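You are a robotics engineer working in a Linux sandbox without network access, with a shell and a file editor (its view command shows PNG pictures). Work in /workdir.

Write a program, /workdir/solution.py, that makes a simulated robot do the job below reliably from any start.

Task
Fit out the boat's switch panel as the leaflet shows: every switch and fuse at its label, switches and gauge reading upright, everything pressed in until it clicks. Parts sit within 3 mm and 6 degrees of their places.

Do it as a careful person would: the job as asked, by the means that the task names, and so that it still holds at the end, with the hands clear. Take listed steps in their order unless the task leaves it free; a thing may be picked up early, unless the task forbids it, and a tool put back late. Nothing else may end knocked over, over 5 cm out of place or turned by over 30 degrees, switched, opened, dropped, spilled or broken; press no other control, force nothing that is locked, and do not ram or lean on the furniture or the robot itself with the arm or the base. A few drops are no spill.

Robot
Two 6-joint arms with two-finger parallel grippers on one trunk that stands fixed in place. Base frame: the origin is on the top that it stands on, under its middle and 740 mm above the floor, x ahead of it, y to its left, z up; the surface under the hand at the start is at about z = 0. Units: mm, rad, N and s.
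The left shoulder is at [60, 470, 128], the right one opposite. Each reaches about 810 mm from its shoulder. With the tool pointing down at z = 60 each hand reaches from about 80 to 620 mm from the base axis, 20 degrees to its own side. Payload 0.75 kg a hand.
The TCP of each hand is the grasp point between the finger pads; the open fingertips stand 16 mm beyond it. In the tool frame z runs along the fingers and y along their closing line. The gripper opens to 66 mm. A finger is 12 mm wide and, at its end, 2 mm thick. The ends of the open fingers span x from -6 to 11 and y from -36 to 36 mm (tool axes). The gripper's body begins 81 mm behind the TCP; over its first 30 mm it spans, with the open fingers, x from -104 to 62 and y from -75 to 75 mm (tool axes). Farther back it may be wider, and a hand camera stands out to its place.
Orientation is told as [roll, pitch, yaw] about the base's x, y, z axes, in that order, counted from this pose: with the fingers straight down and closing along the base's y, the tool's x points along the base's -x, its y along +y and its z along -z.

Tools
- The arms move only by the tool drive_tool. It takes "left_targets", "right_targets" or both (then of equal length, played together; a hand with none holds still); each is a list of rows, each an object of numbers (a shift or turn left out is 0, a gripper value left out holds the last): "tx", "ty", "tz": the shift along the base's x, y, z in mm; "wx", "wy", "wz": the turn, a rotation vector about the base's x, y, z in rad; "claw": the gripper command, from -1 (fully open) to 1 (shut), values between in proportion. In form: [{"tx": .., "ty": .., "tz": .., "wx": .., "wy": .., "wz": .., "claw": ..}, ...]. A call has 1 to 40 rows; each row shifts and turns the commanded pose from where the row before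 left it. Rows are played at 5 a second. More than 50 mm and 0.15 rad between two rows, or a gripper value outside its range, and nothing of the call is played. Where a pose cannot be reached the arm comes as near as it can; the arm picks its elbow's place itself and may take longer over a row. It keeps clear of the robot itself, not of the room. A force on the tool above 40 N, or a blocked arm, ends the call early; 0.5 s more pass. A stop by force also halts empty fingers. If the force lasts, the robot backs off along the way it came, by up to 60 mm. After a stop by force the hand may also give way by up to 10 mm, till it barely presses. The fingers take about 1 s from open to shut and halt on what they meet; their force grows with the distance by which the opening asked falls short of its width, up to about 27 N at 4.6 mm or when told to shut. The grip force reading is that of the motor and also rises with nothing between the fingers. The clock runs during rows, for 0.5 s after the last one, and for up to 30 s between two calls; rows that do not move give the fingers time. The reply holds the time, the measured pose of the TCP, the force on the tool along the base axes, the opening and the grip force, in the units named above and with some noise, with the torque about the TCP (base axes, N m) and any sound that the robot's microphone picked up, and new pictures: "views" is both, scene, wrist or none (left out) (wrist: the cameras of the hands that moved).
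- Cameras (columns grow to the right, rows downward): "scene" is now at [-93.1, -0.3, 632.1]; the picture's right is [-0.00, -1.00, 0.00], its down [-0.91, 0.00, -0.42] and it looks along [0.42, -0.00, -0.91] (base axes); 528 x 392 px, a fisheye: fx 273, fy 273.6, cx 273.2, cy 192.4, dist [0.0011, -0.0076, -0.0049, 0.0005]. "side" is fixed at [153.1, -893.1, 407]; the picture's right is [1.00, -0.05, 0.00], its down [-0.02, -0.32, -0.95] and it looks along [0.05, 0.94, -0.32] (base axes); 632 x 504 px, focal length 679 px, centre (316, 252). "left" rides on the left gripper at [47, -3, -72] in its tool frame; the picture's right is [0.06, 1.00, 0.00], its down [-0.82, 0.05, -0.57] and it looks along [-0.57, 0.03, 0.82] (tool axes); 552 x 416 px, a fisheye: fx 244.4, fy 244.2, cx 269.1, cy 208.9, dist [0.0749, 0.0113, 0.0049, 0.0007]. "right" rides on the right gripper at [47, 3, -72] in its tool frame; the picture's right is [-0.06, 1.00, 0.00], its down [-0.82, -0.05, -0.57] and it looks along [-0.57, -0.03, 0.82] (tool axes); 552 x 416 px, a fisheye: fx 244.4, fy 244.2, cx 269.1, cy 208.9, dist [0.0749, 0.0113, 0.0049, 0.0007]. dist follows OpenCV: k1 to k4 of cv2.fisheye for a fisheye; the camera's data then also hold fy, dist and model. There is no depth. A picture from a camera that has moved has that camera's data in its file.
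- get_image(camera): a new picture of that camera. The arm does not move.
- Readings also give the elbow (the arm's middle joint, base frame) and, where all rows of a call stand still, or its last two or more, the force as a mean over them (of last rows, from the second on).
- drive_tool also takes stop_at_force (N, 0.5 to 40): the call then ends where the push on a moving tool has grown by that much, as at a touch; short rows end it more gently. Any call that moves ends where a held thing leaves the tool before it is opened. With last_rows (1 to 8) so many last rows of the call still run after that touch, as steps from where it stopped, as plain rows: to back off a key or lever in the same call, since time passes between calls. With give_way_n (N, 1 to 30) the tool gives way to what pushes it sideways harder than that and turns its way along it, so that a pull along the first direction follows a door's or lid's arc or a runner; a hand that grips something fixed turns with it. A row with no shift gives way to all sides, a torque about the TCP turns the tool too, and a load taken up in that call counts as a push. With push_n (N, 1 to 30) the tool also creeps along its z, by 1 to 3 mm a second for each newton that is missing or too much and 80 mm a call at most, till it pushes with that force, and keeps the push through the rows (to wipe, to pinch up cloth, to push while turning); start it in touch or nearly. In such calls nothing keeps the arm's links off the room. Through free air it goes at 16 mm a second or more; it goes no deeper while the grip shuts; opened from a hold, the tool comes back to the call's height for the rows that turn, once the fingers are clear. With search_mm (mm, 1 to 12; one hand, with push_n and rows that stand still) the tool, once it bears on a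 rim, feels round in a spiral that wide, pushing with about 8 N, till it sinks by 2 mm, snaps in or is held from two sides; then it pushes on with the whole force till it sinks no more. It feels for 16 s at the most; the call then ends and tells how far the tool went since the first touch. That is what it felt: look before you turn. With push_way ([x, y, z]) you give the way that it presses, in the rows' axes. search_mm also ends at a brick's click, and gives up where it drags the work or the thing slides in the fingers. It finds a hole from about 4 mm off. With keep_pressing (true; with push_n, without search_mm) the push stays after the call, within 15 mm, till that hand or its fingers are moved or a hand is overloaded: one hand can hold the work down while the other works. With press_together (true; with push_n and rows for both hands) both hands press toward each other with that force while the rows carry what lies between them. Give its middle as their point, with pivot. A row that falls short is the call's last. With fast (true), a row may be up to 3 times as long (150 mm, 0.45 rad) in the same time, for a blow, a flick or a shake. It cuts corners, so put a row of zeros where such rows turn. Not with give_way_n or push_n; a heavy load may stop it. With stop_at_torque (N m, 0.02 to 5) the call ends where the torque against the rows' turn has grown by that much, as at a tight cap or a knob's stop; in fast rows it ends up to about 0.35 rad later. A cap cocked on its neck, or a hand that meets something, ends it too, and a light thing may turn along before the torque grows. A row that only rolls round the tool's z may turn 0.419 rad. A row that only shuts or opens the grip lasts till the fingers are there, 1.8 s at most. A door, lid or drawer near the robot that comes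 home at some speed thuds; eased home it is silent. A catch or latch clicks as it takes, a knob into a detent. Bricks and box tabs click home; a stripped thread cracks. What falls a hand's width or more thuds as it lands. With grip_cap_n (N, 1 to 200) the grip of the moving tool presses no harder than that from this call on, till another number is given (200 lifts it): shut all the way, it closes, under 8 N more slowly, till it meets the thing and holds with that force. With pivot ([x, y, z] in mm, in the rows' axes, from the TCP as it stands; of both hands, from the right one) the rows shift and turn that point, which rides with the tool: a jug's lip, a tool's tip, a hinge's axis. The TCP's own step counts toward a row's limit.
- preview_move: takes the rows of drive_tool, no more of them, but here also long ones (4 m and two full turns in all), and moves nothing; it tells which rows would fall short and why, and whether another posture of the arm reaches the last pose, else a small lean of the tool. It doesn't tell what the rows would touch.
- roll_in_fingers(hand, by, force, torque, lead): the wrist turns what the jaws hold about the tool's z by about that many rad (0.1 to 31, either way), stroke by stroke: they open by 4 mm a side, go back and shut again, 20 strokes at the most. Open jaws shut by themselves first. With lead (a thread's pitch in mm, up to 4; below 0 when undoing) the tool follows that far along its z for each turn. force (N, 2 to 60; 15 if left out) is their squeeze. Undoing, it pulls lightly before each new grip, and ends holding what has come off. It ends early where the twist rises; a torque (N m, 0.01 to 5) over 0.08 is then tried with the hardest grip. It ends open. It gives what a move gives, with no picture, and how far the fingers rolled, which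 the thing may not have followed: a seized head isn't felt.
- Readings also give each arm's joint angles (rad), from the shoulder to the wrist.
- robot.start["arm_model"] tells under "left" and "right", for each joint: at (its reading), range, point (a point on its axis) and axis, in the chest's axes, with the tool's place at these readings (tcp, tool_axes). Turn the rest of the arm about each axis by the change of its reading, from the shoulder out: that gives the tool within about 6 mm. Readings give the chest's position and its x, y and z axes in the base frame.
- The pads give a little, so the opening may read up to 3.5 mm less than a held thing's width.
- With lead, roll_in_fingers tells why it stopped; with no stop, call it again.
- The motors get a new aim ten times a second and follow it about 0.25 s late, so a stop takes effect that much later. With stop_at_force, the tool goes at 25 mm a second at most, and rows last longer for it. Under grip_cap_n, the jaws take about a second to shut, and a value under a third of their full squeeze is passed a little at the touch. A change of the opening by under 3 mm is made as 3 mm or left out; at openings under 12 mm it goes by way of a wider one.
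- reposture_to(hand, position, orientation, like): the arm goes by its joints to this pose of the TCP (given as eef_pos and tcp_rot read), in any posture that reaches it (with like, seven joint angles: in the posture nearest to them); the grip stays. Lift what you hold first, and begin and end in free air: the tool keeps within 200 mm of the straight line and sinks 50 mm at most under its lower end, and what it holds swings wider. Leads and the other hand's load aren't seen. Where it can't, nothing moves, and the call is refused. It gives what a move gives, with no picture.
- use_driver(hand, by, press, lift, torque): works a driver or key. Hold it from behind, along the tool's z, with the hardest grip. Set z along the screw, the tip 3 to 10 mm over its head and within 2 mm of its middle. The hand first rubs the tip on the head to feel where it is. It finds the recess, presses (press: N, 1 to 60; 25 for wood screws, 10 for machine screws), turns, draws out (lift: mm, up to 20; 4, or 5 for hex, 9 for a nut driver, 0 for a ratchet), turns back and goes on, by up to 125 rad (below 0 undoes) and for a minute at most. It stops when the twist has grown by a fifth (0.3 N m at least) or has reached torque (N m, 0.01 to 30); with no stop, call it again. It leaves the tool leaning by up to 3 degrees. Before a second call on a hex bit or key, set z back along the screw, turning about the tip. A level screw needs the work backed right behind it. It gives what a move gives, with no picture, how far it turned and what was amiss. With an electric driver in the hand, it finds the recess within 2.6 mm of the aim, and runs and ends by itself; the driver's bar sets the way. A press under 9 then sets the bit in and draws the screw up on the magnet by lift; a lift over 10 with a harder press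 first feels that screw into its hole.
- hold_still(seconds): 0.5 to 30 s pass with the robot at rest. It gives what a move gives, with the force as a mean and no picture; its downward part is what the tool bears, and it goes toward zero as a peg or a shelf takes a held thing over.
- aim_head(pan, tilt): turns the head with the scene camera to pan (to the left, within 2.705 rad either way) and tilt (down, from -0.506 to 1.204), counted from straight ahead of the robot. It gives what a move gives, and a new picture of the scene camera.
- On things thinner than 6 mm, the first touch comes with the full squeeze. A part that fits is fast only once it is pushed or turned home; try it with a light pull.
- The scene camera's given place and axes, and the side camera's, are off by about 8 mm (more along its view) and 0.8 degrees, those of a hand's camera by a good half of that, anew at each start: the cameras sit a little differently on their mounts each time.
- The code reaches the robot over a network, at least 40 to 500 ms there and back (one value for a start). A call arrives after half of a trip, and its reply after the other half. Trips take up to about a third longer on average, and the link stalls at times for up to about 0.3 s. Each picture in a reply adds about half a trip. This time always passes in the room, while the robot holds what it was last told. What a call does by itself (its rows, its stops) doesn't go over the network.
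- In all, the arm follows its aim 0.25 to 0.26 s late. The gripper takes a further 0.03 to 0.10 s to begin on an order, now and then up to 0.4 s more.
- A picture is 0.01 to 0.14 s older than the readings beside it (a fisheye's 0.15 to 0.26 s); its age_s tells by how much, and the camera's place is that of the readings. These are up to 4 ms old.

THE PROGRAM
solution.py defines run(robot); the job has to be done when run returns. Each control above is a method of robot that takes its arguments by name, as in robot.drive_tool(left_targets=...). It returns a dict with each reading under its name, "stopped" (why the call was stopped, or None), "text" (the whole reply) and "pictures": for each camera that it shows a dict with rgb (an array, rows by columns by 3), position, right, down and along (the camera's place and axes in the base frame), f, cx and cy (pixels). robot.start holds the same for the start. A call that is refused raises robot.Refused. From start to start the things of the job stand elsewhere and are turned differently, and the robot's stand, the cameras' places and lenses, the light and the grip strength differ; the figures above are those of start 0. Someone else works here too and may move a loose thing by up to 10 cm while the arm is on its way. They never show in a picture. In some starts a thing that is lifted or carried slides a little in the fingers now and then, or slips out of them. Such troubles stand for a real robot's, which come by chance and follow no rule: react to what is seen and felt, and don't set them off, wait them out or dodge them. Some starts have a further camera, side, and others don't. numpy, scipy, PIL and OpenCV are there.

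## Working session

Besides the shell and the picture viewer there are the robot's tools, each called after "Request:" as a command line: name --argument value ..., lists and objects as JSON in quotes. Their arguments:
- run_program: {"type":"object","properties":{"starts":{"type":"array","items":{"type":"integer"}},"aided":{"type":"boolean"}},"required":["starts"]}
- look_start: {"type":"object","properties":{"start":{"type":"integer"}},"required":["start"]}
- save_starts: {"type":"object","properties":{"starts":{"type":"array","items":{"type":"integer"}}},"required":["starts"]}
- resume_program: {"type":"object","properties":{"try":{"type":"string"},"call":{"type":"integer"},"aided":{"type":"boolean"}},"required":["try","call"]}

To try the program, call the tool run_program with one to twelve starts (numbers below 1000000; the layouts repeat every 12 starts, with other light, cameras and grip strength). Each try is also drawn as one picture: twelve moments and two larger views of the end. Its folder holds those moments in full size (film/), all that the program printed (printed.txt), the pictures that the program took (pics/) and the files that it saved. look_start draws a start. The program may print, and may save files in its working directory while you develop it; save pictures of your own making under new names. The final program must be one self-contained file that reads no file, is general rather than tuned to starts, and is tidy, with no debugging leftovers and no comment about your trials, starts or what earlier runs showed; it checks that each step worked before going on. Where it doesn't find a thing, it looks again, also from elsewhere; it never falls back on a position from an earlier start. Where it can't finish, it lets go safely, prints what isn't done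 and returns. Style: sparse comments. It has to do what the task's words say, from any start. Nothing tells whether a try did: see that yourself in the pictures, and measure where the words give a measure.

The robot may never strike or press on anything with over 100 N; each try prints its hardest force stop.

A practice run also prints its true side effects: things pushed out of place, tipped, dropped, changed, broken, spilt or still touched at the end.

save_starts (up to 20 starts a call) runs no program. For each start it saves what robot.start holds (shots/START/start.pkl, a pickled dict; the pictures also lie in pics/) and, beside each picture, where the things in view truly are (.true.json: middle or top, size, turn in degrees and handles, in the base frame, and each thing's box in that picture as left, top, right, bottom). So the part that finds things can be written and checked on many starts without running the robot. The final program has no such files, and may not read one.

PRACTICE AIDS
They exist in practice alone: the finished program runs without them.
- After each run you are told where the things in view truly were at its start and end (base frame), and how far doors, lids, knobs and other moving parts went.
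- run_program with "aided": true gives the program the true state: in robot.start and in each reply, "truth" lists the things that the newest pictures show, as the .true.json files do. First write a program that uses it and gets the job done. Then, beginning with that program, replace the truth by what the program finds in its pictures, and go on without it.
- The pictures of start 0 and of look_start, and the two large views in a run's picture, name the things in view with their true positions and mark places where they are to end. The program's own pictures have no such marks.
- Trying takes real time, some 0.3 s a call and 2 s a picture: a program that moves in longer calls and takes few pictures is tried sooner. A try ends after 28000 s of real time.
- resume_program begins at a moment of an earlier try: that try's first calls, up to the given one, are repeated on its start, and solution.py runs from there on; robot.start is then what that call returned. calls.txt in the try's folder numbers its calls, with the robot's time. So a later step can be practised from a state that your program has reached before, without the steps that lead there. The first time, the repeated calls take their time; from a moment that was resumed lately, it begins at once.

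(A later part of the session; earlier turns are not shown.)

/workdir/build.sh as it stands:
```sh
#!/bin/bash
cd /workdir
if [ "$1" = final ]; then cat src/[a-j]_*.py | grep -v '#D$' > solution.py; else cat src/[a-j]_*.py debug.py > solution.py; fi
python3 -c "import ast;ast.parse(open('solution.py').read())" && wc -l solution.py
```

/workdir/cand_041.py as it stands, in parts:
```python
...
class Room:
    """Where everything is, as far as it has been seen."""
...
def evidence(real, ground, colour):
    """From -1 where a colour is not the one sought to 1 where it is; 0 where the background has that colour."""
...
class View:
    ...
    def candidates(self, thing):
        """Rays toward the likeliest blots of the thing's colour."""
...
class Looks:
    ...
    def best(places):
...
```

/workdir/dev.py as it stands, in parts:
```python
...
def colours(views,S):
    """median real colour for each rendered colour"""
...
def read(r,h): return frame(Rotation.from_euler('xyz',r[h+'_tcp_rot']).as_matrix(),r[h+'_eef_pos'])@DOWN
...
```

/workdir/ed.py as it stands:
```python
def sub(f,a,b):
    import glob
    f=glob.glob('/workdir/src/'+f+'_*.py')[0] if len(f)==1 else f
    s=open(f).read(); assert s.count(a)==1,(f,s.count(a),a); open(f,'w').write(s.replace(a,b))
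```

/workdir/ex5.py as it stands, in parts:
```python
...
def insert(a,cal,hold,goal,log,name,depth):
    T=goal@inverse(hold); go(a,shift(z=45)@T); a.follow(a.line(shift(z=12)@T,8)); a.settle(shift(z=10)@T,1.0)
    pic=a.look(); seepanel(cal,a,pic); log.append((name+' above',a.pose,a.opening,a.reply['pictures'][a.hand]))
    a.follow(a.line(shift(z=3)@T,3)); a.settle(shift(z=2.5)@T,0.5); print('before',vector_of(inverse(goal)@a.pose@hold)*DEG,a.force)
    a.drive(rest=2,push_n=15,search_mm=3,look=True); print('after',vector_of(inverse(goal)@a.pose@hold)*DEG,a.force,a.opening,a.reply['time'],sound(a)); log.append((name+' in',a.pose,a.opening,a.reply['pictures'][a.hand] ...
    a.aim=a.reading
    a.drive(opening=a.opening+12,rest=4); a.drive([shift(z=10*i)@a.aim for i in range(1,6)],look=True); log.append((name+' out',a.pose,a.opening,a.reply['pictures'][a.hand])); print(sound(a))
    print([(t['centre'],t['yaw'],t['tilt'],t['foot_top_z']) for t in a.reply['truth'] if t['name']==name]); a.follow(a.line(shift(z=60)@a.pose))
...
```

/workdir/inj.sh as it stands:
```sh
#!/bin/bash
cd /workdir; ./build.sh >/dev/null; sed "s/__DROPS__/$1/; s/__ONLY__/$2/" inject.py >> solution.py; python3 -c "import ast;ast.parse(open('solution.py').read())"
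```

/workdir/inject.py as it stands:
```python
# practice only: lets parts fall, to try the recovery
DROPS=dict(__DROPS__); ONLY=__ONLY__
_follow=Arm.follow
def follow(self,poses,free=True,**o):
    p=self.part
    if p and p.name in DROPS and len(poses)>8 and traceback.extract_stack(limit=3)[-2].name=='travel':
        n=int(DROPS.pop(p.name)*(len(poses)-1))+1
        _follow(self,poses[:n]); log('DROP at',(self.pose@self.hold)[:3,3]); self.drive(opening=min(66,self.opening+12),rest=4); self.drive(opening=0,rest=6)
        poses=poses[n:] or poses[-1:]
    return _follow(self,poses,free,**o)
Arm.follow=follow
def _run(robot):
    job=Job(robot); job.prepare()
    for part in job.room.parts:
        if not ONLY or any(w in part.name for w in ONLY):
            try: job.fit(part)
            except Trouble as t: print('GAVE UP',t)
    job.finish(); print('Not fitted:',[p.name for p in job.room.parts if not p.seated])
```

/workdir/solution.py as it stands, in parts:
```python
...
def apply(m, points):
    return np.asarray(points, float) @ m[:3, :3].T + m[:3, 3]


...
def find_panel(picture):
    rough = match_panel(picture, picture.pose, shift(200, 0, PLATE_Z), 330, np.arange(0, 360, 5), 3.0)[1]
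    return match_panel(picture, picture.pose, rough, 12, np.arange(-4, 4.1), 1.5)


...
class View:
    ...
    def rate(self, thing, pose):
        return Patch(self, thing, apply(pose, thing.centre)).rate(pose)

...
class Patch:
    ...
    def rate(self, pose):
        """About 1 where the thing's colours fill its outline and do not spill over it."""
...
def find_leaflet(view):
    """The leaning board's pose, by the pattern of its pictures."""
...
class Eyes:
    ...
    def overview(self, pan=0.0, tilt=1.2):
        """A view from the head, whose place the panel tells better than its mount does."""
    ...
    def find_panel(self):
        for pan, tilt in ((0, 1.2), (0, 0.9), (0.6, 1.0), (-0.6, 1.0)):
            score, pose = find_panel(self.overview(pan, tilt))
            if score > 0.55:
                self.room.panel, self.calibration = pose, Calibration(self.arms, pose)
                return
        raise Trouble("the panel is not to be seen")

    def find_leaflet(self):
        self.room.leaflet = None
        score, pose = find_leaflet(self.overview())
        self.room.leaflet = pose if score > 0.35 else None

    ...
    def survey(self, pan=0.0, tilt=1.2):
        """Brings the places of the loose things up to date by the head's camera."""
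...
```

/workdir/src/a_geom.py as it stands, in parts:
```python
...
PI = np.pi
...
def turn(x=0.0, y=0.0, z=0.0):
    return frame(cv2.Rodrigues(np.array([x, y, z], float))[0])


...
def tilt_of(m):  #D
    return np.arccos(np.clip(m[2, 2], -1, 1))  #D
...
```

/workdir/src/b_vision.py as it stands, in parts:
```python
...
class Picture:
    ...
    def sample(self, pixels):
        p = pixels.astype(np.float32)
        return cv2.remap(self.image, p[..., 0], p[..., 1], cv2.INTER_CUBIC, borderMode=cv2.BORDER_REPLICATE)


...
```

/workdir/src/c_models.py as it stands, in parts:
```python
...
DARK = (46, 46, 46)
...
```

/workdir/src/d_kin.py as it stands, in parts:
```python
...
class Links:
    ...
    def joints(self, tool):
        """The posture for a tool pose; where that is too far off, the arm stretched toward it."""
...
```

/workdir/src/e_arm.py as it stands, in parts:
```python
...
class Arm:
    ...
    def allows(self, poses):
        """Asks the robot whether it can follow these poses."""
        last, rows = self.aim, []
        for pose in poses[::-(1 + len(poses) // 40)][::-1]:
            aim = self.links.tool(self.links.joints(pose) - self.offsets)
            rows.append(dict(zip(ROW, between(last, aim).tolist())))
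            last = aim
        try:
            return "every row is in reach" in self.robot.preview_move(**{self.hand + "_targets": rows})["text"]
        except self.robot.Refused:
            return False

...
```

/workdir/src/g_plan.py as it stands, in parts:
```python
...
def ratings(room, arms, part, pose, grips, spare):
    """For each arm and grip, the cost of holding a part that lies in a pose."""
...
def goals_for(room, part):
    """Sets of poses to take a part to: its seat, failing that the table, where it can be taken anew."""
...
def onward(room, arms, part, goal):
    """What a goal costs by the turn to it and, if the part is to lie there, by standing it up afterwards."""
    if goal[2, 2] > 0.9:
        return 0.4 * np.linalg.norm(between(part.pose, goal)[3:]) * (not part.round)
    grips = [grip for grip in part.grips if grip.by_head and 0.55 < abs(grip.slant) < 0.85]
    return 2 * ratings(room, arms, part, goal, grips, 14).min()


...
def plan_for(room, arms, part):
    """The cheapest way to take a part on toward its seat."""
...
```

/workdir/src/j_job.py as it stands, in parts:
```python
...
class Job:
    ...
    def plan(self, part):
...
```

```bash
cd /workdir && cat > patches/p_dark.py <<'E'
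from ed import sub
sub('h', '''    def candidates(self, thing):
        """Rays toward the likeliest blots of the thing's colour."""''', '''    def candidates(self, thing, colour):
        """Rays toward the likeliest blots of one of the thing's colours."""''')
sub('h', "evidence(self.picture.sample(pixels)[shown], ground, thing.colour))", "evidence(self.picture.sample(pixels)[shown], ground, colour))")
sub('h', '''        """Finds a thing anywhere in the picture; upright is the likelier way to rest."""''',
 '''        """Finds a thing anywhere in the picture: upright, else toppled, else showing only its dark body."""''')
sub('h', '''        best, rays = (0.0, None), self.candidates(thing)
        for rests, odds in ((thing.rests[:1], 1), (thing.rests[1:] * toppled, 0.8)):
            if best[0] < 0.62:
''', '''        best, fallen = (0.0, None), thing.rests[1:] * toppled
        for rests, colour, odds, enough in ((thing.rests[:1], thing.colour, 1, 1), (fallen, thing.colour, 0.8, 0.62),
                                            (fallen * thing.dark_body, DARK, 0.75, 0.5)):
            if rests and best[0] < enough:
                rays = self.candidates(thing, colour)
''')
sub('h', '''        score = area = 0
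        for k, weight in enumerate((1, 0.5 * (1 in self.kinds))):
            score += weight * self.signs[k][visible & (kinds == k)].sum()
            area += weight * max(np.sum(visible & (kinds == k)), 0.4 * np.sum(kinds == k))
        return (score - np.maximum(self.signs[0], 0)[(away > 1) & (away < 6)].sum()) / max(area, 1)
''', '''        mostly_dark = max(0, 1 - 4 * np.sum(kinds == 0) / (np.sum(kinds == 1) + 1))
        score = area = 0
        for k, (weight, spill) in enumerate(((1, 1), (0.5 * self.thing.dark_body, mostly_dark))):
            around = np.maximum(self.signs[k], 0)[(away > 1) & (away < 6)]
            score += weight * (self.signs[k][visible & (kinds == k)].sum() - spill * around.sum())
            area += weight * max(np.sum(visible & (kinds == k)), 0.4 * np.sum(kinds == k))
        return score / max(area, 1)
''')
E
cat > t_k.py <<'E'
from cand_041 import *
room=Room([(60,470,128),(60,-470,128)])
for t in [room.stand]+room.parts:
    print(t.name,[0 if tuple(s.colours[0])==t.colour else 1 if s.colours[0].max()<70 else 2 for s in t.solids])
E
python3 t_k.py; sed -n '/^class Picture/,/def project/p' src/b_vision.py; cat dev.py | head -30; sed -n '/^def switch_model/,/^def gauge_model/p;/^def cap_model/,/^$/p' src/c_models.py
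```

```text
fuse stand [0]
red switch [1, 1, 0, 0, 2, 2, 2]
white switch [1, 1, 0, 0, 2, 2, 2]
blue switch [1, 1, 0, 0, 2, 2, 2]
green switch [1, 1, 0, 0, 2, 2, 2]
yellow switch [1, 1, 0, 0, 2, 2, 2]
orange fuse [0, 0, 2, 2, 2]
purple fuse [0, 0, 2, 2, 2]
red fuse [0, 0, 2, 2, 2]
yellow fuse [0, 0, 2, 2, 2]
blue fuse [0, 0, 2, 2, 2]
gauge [1, 2, 0]
outlet [0, 0]
dust cap [0, 0, 0]
class Picture:
    def __init__(self, data):
        self.rgb = np.ascontiguousarray(data["rgb"])
        self.image = self.rgb.astype(np.float32)
        axes = np.array([data["right"], data["down"], data["along"]]).T
        self.pose = frame(Rotation.from_matrix(axes).as_matrix(), data["position"])
        self.focal = np.array([data["f"], data.get("fy", data["f"])])
        self.centre = np.array([data["cx"], data["cy"]])
        self.size = np.array(self.rgb.shape[1::-1])
        self.angles = np.linspace(0, 1.45, 2000)
        if data.get("model") == "fisheye":
            self.radii = self.angles * np.polyval([*data["dist"][::-1], 1], self.angles ** 2)
        else:
            self.radii = np.tan(self.angles)

    def project(self, p):
import glob,pickle,sys,json
import numpy as np
np.set_printoptions(precision=2,suppress=True,linewidth=200)
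for f in sorted(glob.glob('/workdir/src/[a-i]_*.py')): exec(compile(open(f).read(),f,'exec'))
from mont import mont
from ld import pics
def draw(pic,fit=None,k=2,crop=None,g=0.7,pts=None):
    im=(255*(pic.rgb[...,::-1]/255.)**g).astype(np.uint8); im=cv2.resize(im,None,fx=k,fy=k,interpolation=cv2.INTER_CUBIC)
    for f in (fit if isinstance(fit,list) else [fit]):
        if f is None or not hasattr(f,'edges'): continue
        px=pic.project(apply(f.pose,f.edges.points))
        for p,w,w0 in zip(px,f.weight,f.edges.weight):
            cv2.circle(im,tuple(np.round(((p+.5)*k-.5)*16).astype(int)),20,(0,255,0) if w>0.3*w0 else (0,0,255),-1,cv2.LINE_AA,4)
    if pts is not None:
        for p in pts: cv2.circle(im,tuple(np.round(((p+.5)*k-.5)*16).astype(int)),20,(255,255,0),-1,cv2.LINE_AA,4)
    if crop is not None:
        (x,y),w=np.round(np.array(crop[:2])*k).astype(int),int(crop[2]*k)
        x=np.clip(x,0,im.shape[1]); y=np.clip(y,0,im.shape[0])
        im=cv2.copyMakeBorder(im,w,w,w,w,0)[y:y+2*w,x:x+2*w]
    return im[::-1,::-1].copy()
def synth(pic,scene,up,ground=(165,160,140)):
    px=np.stack(np.meshgrid(np.arange(pic.size[0]),np.arange(pic.size[1])),-1)
    return np.clip(render(scene,pic.rays(px).reshape(-1,3),up,ground)[1],0,255).reshape(*px.shape[:2],3).astype(np.uint8)
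def sample_ids(build,D,fit):
    """how each edge point moves with the dimensions: returns dict name -> (n,3) derivative"""
    def bodies(S): return [b for s in S for b in (s,*s.holes)]
    B=bodies(build(D)); P=fit.edges.points
    A=np.vstack([b.corners[b.edges[:,0]] for b in B]); Bb=np.vstack([b.corners[b.edges[:,1]] for b in B])
    ok=np.concatenate([np.full(len(b.edges),b.weight>0) for b in B])
    d=Bb-A; t=np.clip(np.einsum('nec,ec->ne',P[:,None]-A,d)/(np.sum(d*d,1)+1e-12),0,1)
def switch_model(colour):
    return [box(20, 35.6, 0, 22.3, DARK), box(23.9, 43.9, 22.3, 24, DARK, corner=1),
            *rounded(22.2, 39, 24.6, 35.4, 2.8, 2.4, colour), lettering(18, 8, 35.4, colour),
            lettering(12, 6, 35.4, colour, (0, 12.6)), lettering(12, 6, 35.4, colour, (0, -12.6))]


def fuse_model(colour):
    blades = [box(5.2, 0.8, 0, 7, (130, 128, 124), (x, 0), weight=0) for x in (-4.7, 4.7)]
    return [*rounded(19.2, 5.2, 7, 19, 1.4, 0.9, colour), lettering(7.5, 5.2, 19, colour), *blades]


def gauge_model():
def cap_model(colour):
    return [disc(19.3, 0, 7.8, colour), disc(29.9, 7.8, 10, colour), disc(13.3, 10, 22.2, colour)]
```

```bash
cd /workdir && cat >> patches/p_dark.py <<'E'
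sub('f', "    round = marked = seated = False\n", "    round = marked = dark_body = seated = False\n")
sub('f', "    depth, span, marked = 21.5, 13, True\n", "    depth, span, marked, dark_body = 21.5, 13, True, True\n")
sub('f', "    depth, lean, span, round, marked = 24.0, 0.1, 26, True, True\n", "    depth, lean, span, round, marked, dark_body = 24.0, 0.1, 26, True, True, True\n")
E
PYTHONPATH=. python3 patches/p_dark.py && ./build.sh final && cp solution.py v/sol.py && cat > t_k.py <<'E'
import sys,json,time; sys.path.insert(0,'v')
from sol import *
from PIL import Image
np.set_printoptions(precision=1,suppress=True)
def load(p):
    d=json.load(open(p+'.json')); d['rgb']=np.array(Image.open(p+'.png').convert('RGB')); return d
class R:
    def aim_head(s,**k): return {'pictures':{'scene':load(s.p)}}
import glob
for p in sorted(glob.glob('runs/041_start419/pics/*_scene.png'))[-4:]:
    r=R(); r.p=p[:-4]
    room=Room([(60,470,128),(60,-470,128)]); eyes=Eyes(r,room,[])
    room.panel=find_panel(eyes.overview())[1]; room.panel[:2,3]=(215,-41); eyes.find_leaflet()
    for part in room.parts[:10]: part.seated=True; part.pose=room.panel@part.seat
    t=time.time(); eyes.survey()
    print(p,time.time()-t)
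    v=eyes.overview()
    for q in room.parts[10:]: print('  ',q.name,q.pose is not None and (apply(q.pose,q.centre),round(np.degrees(tilt_of(q.pose))),round(v.rate(q,q.pose),2)))
E
OMP_NUM_THREADS=1 python3 t_k.py
```

```text
1913 solution.py
runs/041_start419/pics/731_scene.png 3.3337953090667725Traceback (most recent call last):
  File "/workdir/t_k.py", line 18, in <module>
    for q in room.parts[10:]: print('  ',q.name,q.pose is not None and (apply(q.pose,q.centre),round(np.degrees(tilt_of(q.pose))),round(v.rate(q,q.pose),2)))
                                                                                                                ^^^^^^^
NameError: name 'tilt_of' is not defined
```

```bash
cd /workdir && sed -i 's/tilt_of(q.pose)/np.arccos(q.pose[2,2].clip(-1,1))/' t_k.py && OMP_NUM_THREADS=1 python3 t_k.py; grep -n "tilt_of" src/*.py | head -3
```

```text
runs/041_start419/pics/731_scene.png 3.4442193508148193
   gauge (array([ 269.8, -252.2,   31. ]), 180, np.float64(0.86))
   outlet (array([ 210.2, -380.5,   19.4]), 0, np.float64(0.9))
   dust cap (array([ 321.2, -307.8,   11.1]), 0, np.float64(0.87))
runs/041_start419/pics/799_scene.png 3.327759265899658
   gauge (array([ 269.7, -252.2,   31. ]), 180, np.float64(0.87))
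   outlet (array([ 210.1, -380.6,   19.4]), 0, np.float64(0.9))
   dust cap (array([ 321.2, -307.7,   11.1]), 0, np.float64(0.89))
runs/041_start419/pics/928_scene.png 3.3784613609313965
   gauge (array([ 270. , -252.5,   31. ]), 180, np.float64(0.85))
   outlet (array([ 210.2, -380.5,   19.4]), 0, np.float64(0.9))
   dust cap (array([ 321.2, -307.7,   11.1]), 0, np.float64(0.86))
runs/041_start419/pics/990_scene.png 3.313586950302124
   gauge (array([ 269.9, -252.3,   31. ]), 180, np.float64(0.84))
   outlet (array([ 209.8, -380.1,   19.4]), 0, np.float64(0.9))
   dust cap (array([ 321. , -307.6,   11.1]), 0, np.float64(0.86))
src/a_geom.py:77:def tilt_of(m):  #D
src/j_job.py:186:        log("plan", plan.arm.hand, round(np.degrees(plan.grip.angle)), round(plan.grip.slant, 1), plan.opening, plan.to_seat, plan.grip.by_head, plan.goal[:3, 3], round(np.degrees(tilt_of(plan.goal))))  #D
```

```bash
cd /workdir && cat > resume_tail.py <<'E'
# practice only: the first parts are in already
_find_panel=Eyes.find_panel
def _fp(self):
    _find_panel(self)
    for part in self.room.parts[:__N__]: part.seated=True; part.pose=self.room.panel@part.seat
Eyes.find_panel=_fp
E
./build.sh && sed 's/__N__/10/' resume_tail.py >> solution.py
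```

```text
1983 solution.py
```

Request:
resume_program --try "041_start419" --call 511

```text
start 419: the program ran to its end; ended at 824 s after 10 calls; force stops 0; side effects: none; picture: runs/042_start419/film.png
truly, at the start (base frame, mm): red rocker switch middle [49.0, 226.0, 18.0], turned -94.0 degrees; white rocker switch middle [162.0, 168.0, 18.0], turned -107.0 degrees; blue rocker switch middle [309.0, 226.0, 18.0], turned -124.0 degrees; green rocker switch middle [320.0, 76.0, 18.0], turned -89.0 degrees; yellow rocker switch middle [407.0, 134.0, 18.0], turned -85.0 degrees; orange fuse middle [217.0, -239.0, 17.0], turned -95.0 degrees; purple fuse middle [285.0, -246.0, 17.0], turned -95.0 degrees; red fuse middle [150.0, -233.0, 17.0], turned -95.0 degrees; yellow fuse middle [251.0, -243.0, 17.0], turned -95.0 degrees; blue fuse middle [183.0, -236.0, 17.0], turned -95.0 degrees; volt gauge middle [131.0, -325.0, 17.0], turned -65.0 degrees; power outlet middle [210.0, -378.0, 20.0], turned -95.0 degrees; rubber dust cap middle [321.0, -307.0, 12.0], turned -106.0 degrees; fuse stand middle [217.0, -239.0, 7.0], turned -5.0 degrees; switch panel leaflet middle [510.0, -170.0, 133.0], turned -104.0 degrees
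truly, at the end (base frame, mm): red rocker switch middle [225.0, 72.0, 46.0], turned -90.0 degrees; white rocker switch middle [225.0, 30.0, 46.0], turned -90.0 degrees; blue rocker switch middle [225.0, -12.0, 46.0], turned -90.0 degrees; green rocker switch middle [225.0, -54.0, 46.0], turned -90.0 degrees; yellow rocker switch middle [225.0, -96.0, 46.0], turned -90.0 degrees; orange fuse middle [183.0, 72.0, 59.0], turned -90.0 degrees; purple fuse middle [183.0, 30.0, 59.0], turned -90.0 degrees; red fuse middle [183.0, -12.0, 59.0], turned -90.0 degrees; yellow fuse middle [183.0, -54.0, 59.0], turned -90.0 degrees; blue fuse middle [183.0, -96.0, 59.0], turned -90.0 degrees; volt gauge middle [271.0, -252.0, 31.0], turned -124.0 degrees; power outlet middle [210.0, -378.0, 20.0], turned -95.0 degrees; rubber dust cap middle [321.0, -307.0, 12.0], turned -106.0 degrees; fuse stand middle [222.0, -237.0, 7.0], turned -5.0 degrees; switch panel leaflet middle [510.0, -170.0, 133.0], turned -104.0 degrees; motor rotor middle [235.0, -840.0, 50.0], turned -80.0 degrees
```

```bash
cd /workdir && cat runs/042_start419/out.txt | cut -c1-200 | head -30
```

```text
find panel 0.51
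find panel 0.51
find panel 0.49
find panel 0.51
Stopped: the panel is not to be seen.
Not fitted: red switch, white switch, blue switch, green switch, yellow switch, orange fuse, purple fuse, red fuse, yellow fuse, blue fuse, gauge, outlet, dust cap.
ODD 4 [808, 810, 811, 812] time: #
ODD 4 [808, 810, 811, 812] left_eef_pos: [#, #, #]
ODD 4 [808, 810, 811, 812] left_tcp_rot: [#, #, #]
ODD 4 [808, 810, 811, 812] left_ft_force: [#, #, #]
ODD 4 [808, 810, 811, 812] left_torque: [#, #, #]
ODD 4 [808, 810, 811, 812] left_grip_width: #
ODD 4 [808, 810, 811, 812] left_grip_force: #
ODD 4 [808, 810, 811, 812] left_joint angles: [#, #, #, #, #, #, #]
ODD 4 [808, 810, 811, 812] left_elbow: [#, #, #]
ODD 4 [808, 810, 811, 812] right_eef_pos: [#, #, #]
ODD 4 [808, 810, 811, 812] right_tcp_rot: [#, #, #]
ODD 4 [808, 810, 811, 812] right_ft_force: [#, #, #]
ODD 4 [808, 810, 811, 812] right_torque: [#, #, #]
ODD 4 [808, 810, 811, 812] right_grip_width: #
ODD 4 [808, 810, 811, 812] right_grip_force: #
ODD 4 [808, 810, 811, 812] right_joint angles: [#, #, #, #, #, #, #]
ODD 4 [808, 810, 811, 812] right_elbow: [#, #, #]
ODD 2 [808, 810] left joints allow a turn about the tool's z of: [#, #]
ODD 4 [808, 810, 811, 812] chest position: [#, #, #]
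ODD 4 [808, 810, 811, 812] chest axes: [[#, #, #], [#, #, #], [#, #, #]]
ODD 4 [808, 810, 811, 812] head pan, tilt: [#, #]
ODD 2 [810, 812] left_mean force: [#, #, #]
ODD 2 [810, 812] right_mean force: [#, #, #]
ODD 2 [811, 812] right joints allow a turn about the tool's z of: [#, #]
```

```bash
cd /workdir && cat >> resume_tail.py <<'E'
_fpanel=find_panel
def find_panel(p):
    s,pose=_fpanel(p); return s+0.2,pose
E
./build.sh && sed 's/__N__/10/' resume_tail.py >> solution.py
```

```text
1983 solution.py
```

Request:
resume_program --try "041_start419" --call 511

```text
start 419: the program ran to its end; ended at 999 s after 101 calls; force stops 0; side effects: none; picture: runs/043_start419/film.png
truly, at the start (base frame, mm): red rocker switch middle [49.0, 226.0, 18.0], turned -94.0 degrees; white rocker switch middle [162.0, 168.0, 18.0], turned -107.0 degrees; blue rocker switch middle [309.0, 226.0, 18.0], turned -124.0 degrees; green rocker switch middle [320.0, 76.0, 18.0], turned -89.0 degrees; yellow rocker switch middle [407.0, 134.0, 18.0], turned -85.0 degrees; orange fuse middle [217.0, -239.0, 17.0], turned -95.0 degrees; purple fuse middle [285.0, -246.0, 17.0], turned -95.0 degrees; red fuse middle [150.0, -233.0, 17.0], turned -95.0 degrees; yellow fuse middle [251.0, -243.0, 17.0], turned -95.0 degrees; blue fuse middle [183.0, -236.0, 17.0], turned -95.0 degrees; volt gauge middle [131.0, -325.0, 17.0], turned -65.0 degrees; power outlet middle [210.0, -378.0, 20.0], turned -95.0 degrees; rubber dust cap middle [321.0, -307.0, 12.0], turned -106.0 degrees; fuse stand middle [217.0, -239.0, 7.0], turned -5.0 degrees; switch panel leaflet middle [510.0, -170.0, 133.0], turned -104.0 degrees
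truly, at the end (base frame, mm): red rocker switch middle [225.0, 72.0, 46.0], turned -90.0 degrees; white rocker switch middle [225.0, 30.0, 46.0], turned -90.0 degrees; blue rocker switch middle [225.0, -12.0, 46.0], turned -90.0 degrees; green rocker switch middle [225.0, -54.0, 46.0], turned -90.0 degrees; yellow rocker switch middle [225.0, -96.0, 46.0], turned -90.0 degrees; orange fuse middle [183.0, 72.0, 59.0], turned -90.0 degrees; purple fuse middle [183.0, 30.0, 59.0], turned -90.0 degrees; red fuse middle [183.0, -12.0, 59.0], turned -90.0 degrees; yellow fuse middle [183.0, -54.0, 59.0], turned -90.0 degrees; blue fuse middle [183.0, -96.0, 59.0], turned -90.0 degrees; volt gauge middle [271.0, -252.0, 31.0], turned -124.0 degrees; power outlet middle [210.0, -378.0, 20.0], turned -95.0 degrees; rubber dust cap middle [321.0, -307.0, 12.0], turned -106.0 degrees; fuse stand middle [222.0, -237.0, 7.0], turned -5.0 degrees; switch panel leaflet middle [510.0, -170.0, 133.0], turned -104.0 degrees; motor rotor middle [235.0, -840.0, 50.0], turned -80.0 degrees
```

```bash
cd /workdir && grep -v '^ODD\|^panel q' runs/043_start419/out.txt | cut -c1-160 | head -90
```

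```text
find panel 0.71
overview 0.85
leaflet 0.81 [ 407.5 -154.5]
calibrated 5 [-0.2 0.1 0.1 -0.4 0.1 -0.2]
calibrated 5 [-1. -0.2 0.1 0.9 2.5 -2.3]
overview 0.59
leaflet 0.81 [ 410.7 -148.8]
overview 0.59
stand 0.57
search outlet 0.89 dust cap 0.87 gauge 0.72
search gauge 0.63
== gauge
pre 0.79 [ 0.2 -0.9 0.1 -0.1 -0. 0. ]
Trying again: there is no grip for the gauge.
overview 0.60
stand 0.70
pre 0.78 [ 0. 0.2 0.1 -0. -0. -0. ]
Trying again: there is no grip for the gauge.
overview 0.58
stand 0.71
pre 0.80 [-0.1 -0.3 0.1 -0. -0. -0. ]
Trying again: there is no grip for the gauge.
overview 0.59
stand 0.70
pre 0.78 [-0.1 0.2 0.1 -0. -0. -0. ]
Trying again: there is no grip for the gauge.
== gauge
pre 0.80 [-0.2 -0.1 0.1 -0. -0. -0. ]
Trying again: there is no grip for the gauge.
overview 0.59
stand 0.71
pre 0.80 [ 0.1 0.2 0.1 -0. -0. -0. ]
Trying again: there is no grip for the gauge.
overview 0.59
stand 0.71
pre 0.80 [ 0.4 -0. 0.1 -0. -0. 0. ]
Trying again: there is no grip for the gauge.
overview 0.59
stand 0.70
pre 0.81 [-0.1 -0.1 0.1 -0. -0. -0. ]
Trying again: there is no grip for the gauge.
Stopped: the next step has to wait for this one.
Not fitted: gauge, outlet, dust cap.
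cpu 42
```

```bash
cd /workdir && cat src/d_kin.py && cat > off.py <<'E'
import glob,pickle,sys,time
import numpy as np
np.set_printoptions(precision=2,suppress=True,linewidth=200)
def log(*a): pass
def keep(*a): pass
for f in sorted(glob.glob('/workdir/src/[a-j]_*.py')): exec(compile(open(f).read(),f,'exec'))
class Fake:
    class Refused(Exception): pass
    def __init__(s,n=0): s.start=pickle.load(open(f'/workdir/shots/{n}/start.pkl','rb'))
    def reposture_to(s,**k): raise s.Refused
    def preview_move(s,**k): return {'text':'every row is in reach'}
def world(entry,n=0):
    job=Job(Fake(n)); room=job.room
    for a in job.arms: a.angles=a.links.joints(a.home); a.aim=a.home
    room.panel,room.leaflet,room.stand.pose=entry['panel'],entry['leaflet'],entry['stand']
    for p in room.parts: p.pose=entry['poses'][p.name]
    return job
E
cat > t_k.py <<'E'
exec(open('off.py').read())
e=[e for e in pickle.load(open('runs/043_start419/log.pkl','rb')) if e['tag']=='pre'][0]
job=world(e); room=job.room; part=room.parts[10]; arms=job.arms
taking=np.array([ratings(room,arms,part,part.pose,part.grips,s) for s in (14,8,5)]).min(0)
for a in (0,1):
    ok=[(round(g.slant,1),g.by_head) for g,c in zip(part.grips,taking[a]) if c<np.inf]
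    import collections; print(a,sorted(collections.Counter(ok).items()))
for goals,to_seat in goals_for(room,part):
    c=np.array([ratings(room,arms,part,g,part.grips,8) for g in goals]); on=np.array([onward(room,arms,part,g) for g in goals])
    print(goals[0][:3,3],round(goals[0][2,2],2),np.isfinite(on).sum(),sorted({(round(part.grips[k].slant,1)) for k in np.flatnonzero(np.isfinite(c).any((0,1))) if not part.grips[k].by_head}), np.isfinite(c+taking).sum(), np.isfinite(c+taking+on[:,None,None]).sum())
E
OMP_NUM_THREADS=1 python3 t_k.py 2>&1 | sed 's/np.float64//g' | cut -c1-400
```

```text
# ---------------------------------------------------------------- an arm's geometry

DOWN = turn(y=PI)


class Links:
    """Joints: waist, shoulder, elbow, forearm roll, wrist pitch, wrist roll; all turn right-handed."""

    def __init__(self, start, hand):
        model = start["arm_model"][hand]
        points = np.array(model["point"]) + start["chest position"]
        self.shoulder = points[1]
        upper = points[3] - points[1]
        self.upper, self.fore = np.linalg.norm(upper), np.linalg.norm(points[5] - points[3])
        self.hand = np.linalg.norm(np.add(model["tcp"], start["chest position"]) - points[5])
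        out = np.cross(model["axis"][1], (0, 0, 1))
        self.crank = np.arctan2(upper @ out, upper[2]) - model["at"][1]
        self.limits = np.delete(np.array(model["range"]), 2, 0)
        mirror = np.sign(model["axis"][0][2])
        self.signs = np.array([mirror, 1, 1, mirror, 1, mirror])  # of the robot's own readings

    def frames(self, q):
        waist = frame(None, self.shoulder) @ turn(z=q[0])
        shoulder = waist @ turn(y=q[1])
        elbow = shoulder @ shift(self.upper * np.sin(self.crank), 0, self.upper * np.cos(self.crank)) @ turn(y=q[2])
        forearm = elbow @ shift(z=self.fore) @ turn(z=q[3])
        wrist = forearm @ turn(y=q[4])
        return waist, shoulder, elbow, forearm, wrist, wrist @ turn(z=q[5]) @ shift(z=self.hand)

    def tool(self, q):
        return self.frames(q)[-1]

    def jacobian(self, q, at):
        """Per joint, the motion in base axes of a point that rides with the tool."""
        frames = self.frames(q)
        axes = np.array([f[:3, k] for f, k in zip(frames, (2, 1, 1, 2, 1, 2))])
        return np.vstack([np.cross(axes, [at - f[:3, 3] for f in frames]).T, axes.T])

    def joints(self, tool):
        """The posture for a tool pose; where that is too far off, the arm stretched toward it."""
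        x, y, z = tool[:3, 3] - self.hand * tool[:3, 2] - self.shoulder
        span = np.sqrt(x * x + y * y + z * z)
        bend = np.arccos(np.clip((span ** 2 - self.upper ** 2 - self.fore ** 2) / (2 * self.upper * self.fore), -1, 1))
        inner = np.arctan2(self.fore * np.sin(bend), self.upper + self.fore * np.cos(bend))
        lean = np.arctan2(np.hypot(x, y), z) - inner
        waist = np.arctan2(y, x)
        rest = (turn(z=waist) @ turn(y=lean + bend))[:3, :3].T @ tool[:3, :3]
        return np.array([waist, lean - self.crank, bend + self.crank, np.arctan2(rest[1, 2], rest[0, 2]),
                         np.arccos(np.clip(rest[2, 2], -1, 1)), np.arctan2(rest[2, 1], -rest[2, 0])])

    def slack(self, tool):
        """How far, in rad, a pose lies from the joints' ends and from the stretched arm or wrist."""
        q = self.joints(tool)
        return min((q - self.limits[:, 0]).min(), (self.limits[:, 1] - q).min(), q[2] - self.crank - 0.3, q[4] - 0.15)

0 []
1 [(((-0.9), False), 5), (((-0.8), False), 8), (((-0.7), False), 9), (((-0.6), False), 16), (((-0.5), False), 18), (((-0.4), False), 20), (((-0.3), False), 23), (((-0.2), False), 23), (((-0.1), False), 23), (((0.0), False), 23), (((0.1), False), 23), (((0.2), False), 23), (((0.3), False), 23), (((0.4), False), 22), (((0.5), False), 22), (((0.6), False), 21), (((0.7), False), 21), (((0.8), False), 
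[  60. -140.    0.] 1.0 12 [] 0 0
[ 340. -120.    0.] 1.0 12 [] 0 0
[  60. -220.    0.] 1.0 12 [] 0 0
[100. -80.   0.] 1.0 12 [] 0 0
[360.   0.   0.] 1.0 12 [] 0 0
[  60.13 -123.22   13.91] 0.16 6 [(-1.8), (-1.7), (-1.6), (-1.5), (-1.4), (-1.3), (-1.2), (-1.1), (-1.0), (-0.9), (-0.8), (1.0), (1.1), (1.2), (1.3), (1.4), (1.5), (1.6), (1.7), (1.8)] 0 0
[ 340.13 -103.22   13.91] 0.16 6 [(-1.8), (-1.7), (-1.6), (-1.5), (-1.4), (-1.3), (-1.2), (-1.1), (-1.0), (-0.9), (-0.8), (1.0), (1.1), (1.2), (1.3), (1.4), (1.5), (1.6), (1.7), (1.8)] 0 0
[  60.13 -203.22   13.91] 0.16 10 [(-1.8), (-1.7), (-1.6), (-1.5), (-1.4), (-1.3), (-1.2), (-1.1), (-1.0), (-0.9), (-0.8), (1.0), (1.1), (1.2), (1.3), (1.4), (1.5), (1.6), (1.7), (1.8)] 0 0
[100.13 -63.22  13.91] 0.16 2 [(-1.8), (-1.7), (-1.6), (-1.5), (-1.4), (-1.3), (-1.2), (-1.1), (-1.0), (-0.9), (-0.8), (1.0), (1.1), (1.2), (1.3), (1.4), (1.5), (1.6), (1.7), (1.8)] 0 0
[360.13  16.78  13.91] 0.16 7 [(-1.8), (-1.7), (-1.6), (-1.5), (-1.4), (-1.3), (-1.2), (-1.1), (-1.0), (-0.9), (-0.8), (1.0), (1.1), (1.2), (1.3), (1.4), (1.5), (1.6), (1.7), (1.8)] 0 0
```

```bash
cd /workdir && cat > patches/p_spin.py <<'E'
from ed import sub
sub('g', '''    lying = [] if part.upright else [[rest for rest in part.rests if abs(rest[2, 2]) < 0.9]]
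''', '''    spins = [turn(z=k * PI / 6) for k in range(12 if part.round and part.pose[2, 2] < -0.9 else 1)]
    lying = [] if part.upright else [[rest @ spin for rest in part.rests if abs(rest[2, 2]) < 0.9 for spin in spins]]
''')
E
PYTHONPATH=. python3 patches/p_spin.py; cat > t_k.py <<'E'
exec(open('off.py').read())
e=[e for e in pickle.load(open('runs/043_start419/log.pkl','rb')) if e['tag']=='pre'][0]
job=world(e); room=job.room; part=room.parts[10]; arms=job.arms
for step in range(3):
    t=time.time(); plan=plan_for(room,arms,part)
    print(round(time.time()-t,1), plan and (plan.arm.hand,round(np.degrees(plan.grip.angle)),plan.grip.slant,plan.grip.by_head,plan.goal[:3,3],round(plan.goal[2,2],2),plan.to_seat))
    if not plan: break
    part.pose=plan.goal
E
OMP_NUM_THREADS=1 python3 t_k.py 2>&1 | sed 's/np.float64//g' | cut -c1-400
```

```text
1.9 ('right', 75, (-0.9), False, array([ 339.87, -136.78,   13.91]), (0.16), False)
0.2 ('right', 90, (0.9), True, array([  60., -140.,    0.]), (1.0), False)
0.4 ('right', 180, (0.0), True, array([ 239.66, -149.5 ,   23.99]), (1.0), True)
```

```bash
cd /workdir && ./build.sh && sed 's/__N__/10/' resume_tail.py >> solution.py
```

```text
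1984 solution.py
```

Request:
resume_program --try "041_start419" --call 511

```text
start 419: the program ran to its end; ended at 1266 s after 259 calls; force stops 0; side effects: none; picture: runs/044_start419/film.png
truly, at the start (base frame, mm): red rocker switch middle [49.0, 226.0, 18.0], turned -94.0 degrees; white rocker switch middle [162.0, 168.0, 18.0], turned -107.0 degrees; blue rocker switch middle [309.0, 226.0, 18.0], turned -124.0 degrees; green rocker switch middle [320.0, 76.0, 18.0], turned -89.0 degrees; yellow rocker switch middle [407.0, 134.0, 18.0], turned -85.0 degrees; orange fuse middle [217.0, -239.0, 17.0], turned -95.0 degrees; purple fuse middle [285.0, -246.0, 17.0], turned -95.0 degrees; red fuse middle [150.0, -233.0, 17.0], turned -95.0 degrees; yellow fuse middle [251.0, -243.0, 17.0], turned -95.0 degrees; blue fuse middle [183.0, -236.0, 17.0], turned -95.0 degrees; volt gauge middle [131.0, -325.0, 17.0], turned -65.0 degrees; power outlet middle [210.0, -378.0, 20.0], turned -95.0 degrees; rubber dust cap middle [321.0, -307.0, 12.0], turned -106.0 degrees; fuse stand middle [217.0, -239.0, 7.0], turned -5.0 degrees; switch panel leaflet middle [510.0, -170.0, 133.0], turned -104.0 degrees
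truly, at the end (base frame, mm): red rocker switch middle [225.0, 72.0, 46.0], turned -90.0 degrees; white rocker switch middle [225.0, 30.0, 46.0], turned -90.0 degrees; blue rocker switch middle [225.0, -12.0, 46.0], turned -90.0 degrees; green rocker switch middle [225.0, -54.0, 46.0], turned -90.0 degrees; yellow rocker switch middle [225.0, -96.0, 46.0], turned -90.0 degrees; orange fuse middle [183.0, 72.0, 59.0], turned -90.0 degrees; purple fuse middle [183.0, 30.0, 59.0], turned -90.0 degrees; red fuse middle [183.0, -12.0, 59.0], turned -90.0 degrees; yellow fuse middle [183.0, -54.0, 59.0], turned -90.0 degrees; blue fuse middle [183.0, -96.0, 59.0], turned -90.0 degrees; volt gauge middle [244.0, -148.0, 41.0], turned -92.0 degrees; power outlet middle [186.0, -148.0, 38.0], turned 68.0 degrees; rubber dust cap middle [186.0, -148.0, 61.0], turned -106.0 degrees; fuse stand middle [222.0, -237.0, 7.0], turned -5.0 degrees; switch panel leaflet middle [510.0, -170.0, 133.0], turned -104.0 degrees; motor rotor middle [235.0, -840.0, 50.0], turned -80.0 degrees
```

```bash
cd /workdir && grep -v '^ODD\|^panel q\|^  push' runs/044_start419/out.txt | cut -c1-160 | sed -n '12,90p'
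```

```text
== gauge
plan right 75 -0.90 42.10 False False [ 339.9 -136.8 13.9] 81
pre 0.55 [-0.1 -0.6 0.2 -0. -0. 0. ]
plan right 75 -0.90 42.10 False False [ 339.9 -136.8 13.9] 81
pre 0.65 [ 1. 0.1 0.3 0. -0. -0. ]
grip 27.00 [ 0.1 1. -0.1 -0.1 -0.2 -0.3]
hold firm q 0.79 like 0.76 merit 5.60 [-0.7 -0. 0.2 0. 1.2 0.1]
hold SLID 3.2 q 0.27 like 0.05 merit 2.77 [-1.3 -0. -0. 0. 0.4 0.1]
hold LOOSE q 0.63 like 0.18 merit 3.99 [-2.5 -0. -2.2 0. 10.1 0.3]
pre 0.55 [ 3.4 -1. 2.8 -4.5 -1.9 0.3]
plan left 90 0.70 49.50 False True [ 60. -140. 0.] 0
pre 0.81 [-0.9 1.7 -0.1 5.3 -0.7 -0.7]
plan right 90 0.90 49.50 False True [ 60. -140. 0.] 0
pre 0.86 [ 0.3 0. -0.6 0.8 -0.6 0. ]
grip 34.10 [-1.6 2. 1.9 -0.2 0.1 -0.2]
hold firm q 0.68 like 0.90 merit 6.59 [ 0.2 -0. 0.1 0.1 0.4 -0.2]
hold firm q 1.00 like 0.68 merit 6.30 [ 0. 0. 0.7 0. 0.6 -0. ]
pre 0.88 [ 1.2 0.2 -0.2 0.1 -0.2 -0. ]
marks 0.77 -51.00
plan right 90 0.00 49.50 True True [ 239.3 -149.7 24. ] 0
pre 0.82 [ 1.3 0. -0.1 -0. -0. 0. ]
marks 0.79 -1.00
plan right 45 0.00 49.50 True True [ 239.3 -149.7 24. ] 0
pre 0.73 [-0.4 -0.4 -0.2 -0.1 0.1 -0. ]
marks 0.80 0.00
grip 34.40 [-0.3 -0.4 0.3 0. -0.1 0.4]
hold firm q 0.76 like 0.93 merit 6.59 [-0.2 -0.1 -0. -0. 0.1 -0. ]
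hold firm q 0.73 like 0.86 merit 6.33 [ 0. 0.1 0. 0.1 0. -0. ]
 hover [-0.3 0.7 28.6 -5.4 0.6 -0.5] -2
 dip [ 0.2 -0.7 19.4 -6.6 0.1 -0.5] 2
 push [ 0. 2. -4.] [ 0.5 -0.5 15.3 -6.1 -0.2 0.2] 3
 deep [-0.1 0.2 2.8 0. -0. -0.1] 6
 push [ 0 0 -6] [-0.1 -0.6 1.5 -0.1 0. -0.1] 6
 push [ 0 0 -10] [-0.2 -0.5 1.2 -0.1 0. -0.1] 14
*** snap 1074.70
 push [ 0 0 -14] [-0.1 0.1 0.2 -0. 0. -0.2] 19
sits q 0.79 rate 0.91 marks 0.78 [ 0.1 0.1 0.1 -0. -0. 8.5]
seated False True
plan right 165 0.00 49.50 True True [ 238.9 -149.8 24. ] 0
pre 0.92 [-0.2 -0.3 0.1 0. 0. 0. ]
marks 0.79 0.00
plan right 30 0.00 49.50 True True [ 238.9 -149.8 24. ] 0
pre 0.91 [ 0.4 0. -0.1 -0. -0. -0. ]
marks 0.77 0.00
grip 34.40 [ 0.2 0. 0.4 0.2 -0.1 0.2]
hold firm q 0.78 like 0.92 merit 6.46 [ 0.2 -0.1 0.1 0. -0.1 -0. ]
*** pop 1107.80
hold firm q 0.68 like 0.93 merit 6.44 [ 0.1 -0. -0.1 0. 0.1 -0. ]
 hover [-0.7 0.1 30.2 -5.6 0. -2.4] 0
 dip [-0.3 -1.3 20.9 -6.9 -0.6 -2.5] 3
 push [ 0. 2. -4.] [ 0.7 -1. 14.4 -6. -0.9 0.2] 3
 deep [ 0.2 -0.5 2.4 0.1 0. -0.4] 5
 push [ 0 0 -6] [-0. -0.7 1.5 0.1 0. -0.5] 6
 push [ 0 0 -10] [-0.1 -0.7 1.2 -0. -0. -0.5] 12
 push [ 0 0 -14] [ 0. -0.7 1.1 -0. -0. -0.6] 17
*** snap 1140.70
 push [ 0 0 -18] [ 0.2 -0.7 0.6 -0.1 -0. -0.6] 22
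sits q 0.77 rate 0.92 marks 0.76 [ 0.1 0. 0.1 -0. -0. -1.5]
seated True True
== outlet
plan right 60 0.00 49.90 True True [ 180.8 -149.2 18. ] 0
pre 0.97 [-2.6 1.9 -0.3 0.1 -0.1 -0. ]
plan right 60 0.00 49.90 True True [ 180.8 -149.2 18. ] 0
pre 0.98 [-0.2 -0. -0.4 0.1 -0.1 0. ]
grip 34.70 [-0.3 -0.5 -0.4 -0.2 -0.1 0.4]
hold firm q 0.66 like 0.79 merit 6.06 [-0.7 0.1 -0.1 0.3 -0.3 0. ]
hold firm q 0.72 like 0.65 merit 5.63 [-0.4 -0. 0.1 0.1 0.1 0. ]
 hover [-0.8 -1.1 35. -5.7 0.1 -0.6] -3
 dip [ 1.3 -0.3 25.3 -5.2 -1.4 -0.7] 1
 push [ 0. 2. -4.] [ 2.4 -0. 19.8 -4.7 -0.6 1.3] 4
 deep [ 0.5 -0.2 1.3 0. -0.4 -0.2] 4
 push [ 0 0 -6] [ 0.5 0. 0.1 0.1 -0.3 -0.1] 14
*** snap 1197.00
 push [ 0 0 -10] [ 0.6 -0.1 -0.8 0.1 -0.3 -0.1] 17
sits q 0.91 rate 0.01 marks 0.00 [-0. -0. 0.4 0. -0. 0. ]
seated True True
== dust cap
plan right 180 0.00 27.30 True True [ 180.6 -149.3 48.8] 0
pre 0.95 [ 0.2 0.1 -0.1 0. -0. -0. ]
```

```bash
cd /workdir && ./inj.sh "{'red switch':0.25,'white switch':0.35,'yellow switch':0.45,'gauge':0.3,'outlet':0.35,'dust cap':0.25}" "['red sw','white sw','yellow sw','gauge','outlet','cap']" && cat tr.py
```

```text
import sys,glob,re,collections
for d in sorted(glob.glob(f'/workdir/runs/{sys.argv[1]}*')):
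    s=open(d+'/out.txt').read(); parts=s.split('\n== ')
    o=[]
    for p in parts[1:]:
        L=p.split('\n'); tr=collections.Counter(re.sub('the %s'%L[0],'it',l[14:]) for l in L if l.startswith('Trying'))
        h=sum(l.strip().startswith('hover') for l in L); pr=sum(l.strip().startswith('press') for l in L); st=sum('STOP' in l for l in L)
        if tr or h>2 or pr or st or 'seated True' not in p: o.append('%s[hov %d%s%s] %s%s'%(L[0],h,' press %d'%pr if pr else '',' stop %d'%st if st else '',dict(tr) if tr else '','' if 'seated True' in p else ' FAIL'))
    print(d.split('/')[-1],[l for l in s.split('\n') if l.startswith(('Not fitted','The panel','Stopped','Traceback'))]); [print('   ',x) for x in o]
```

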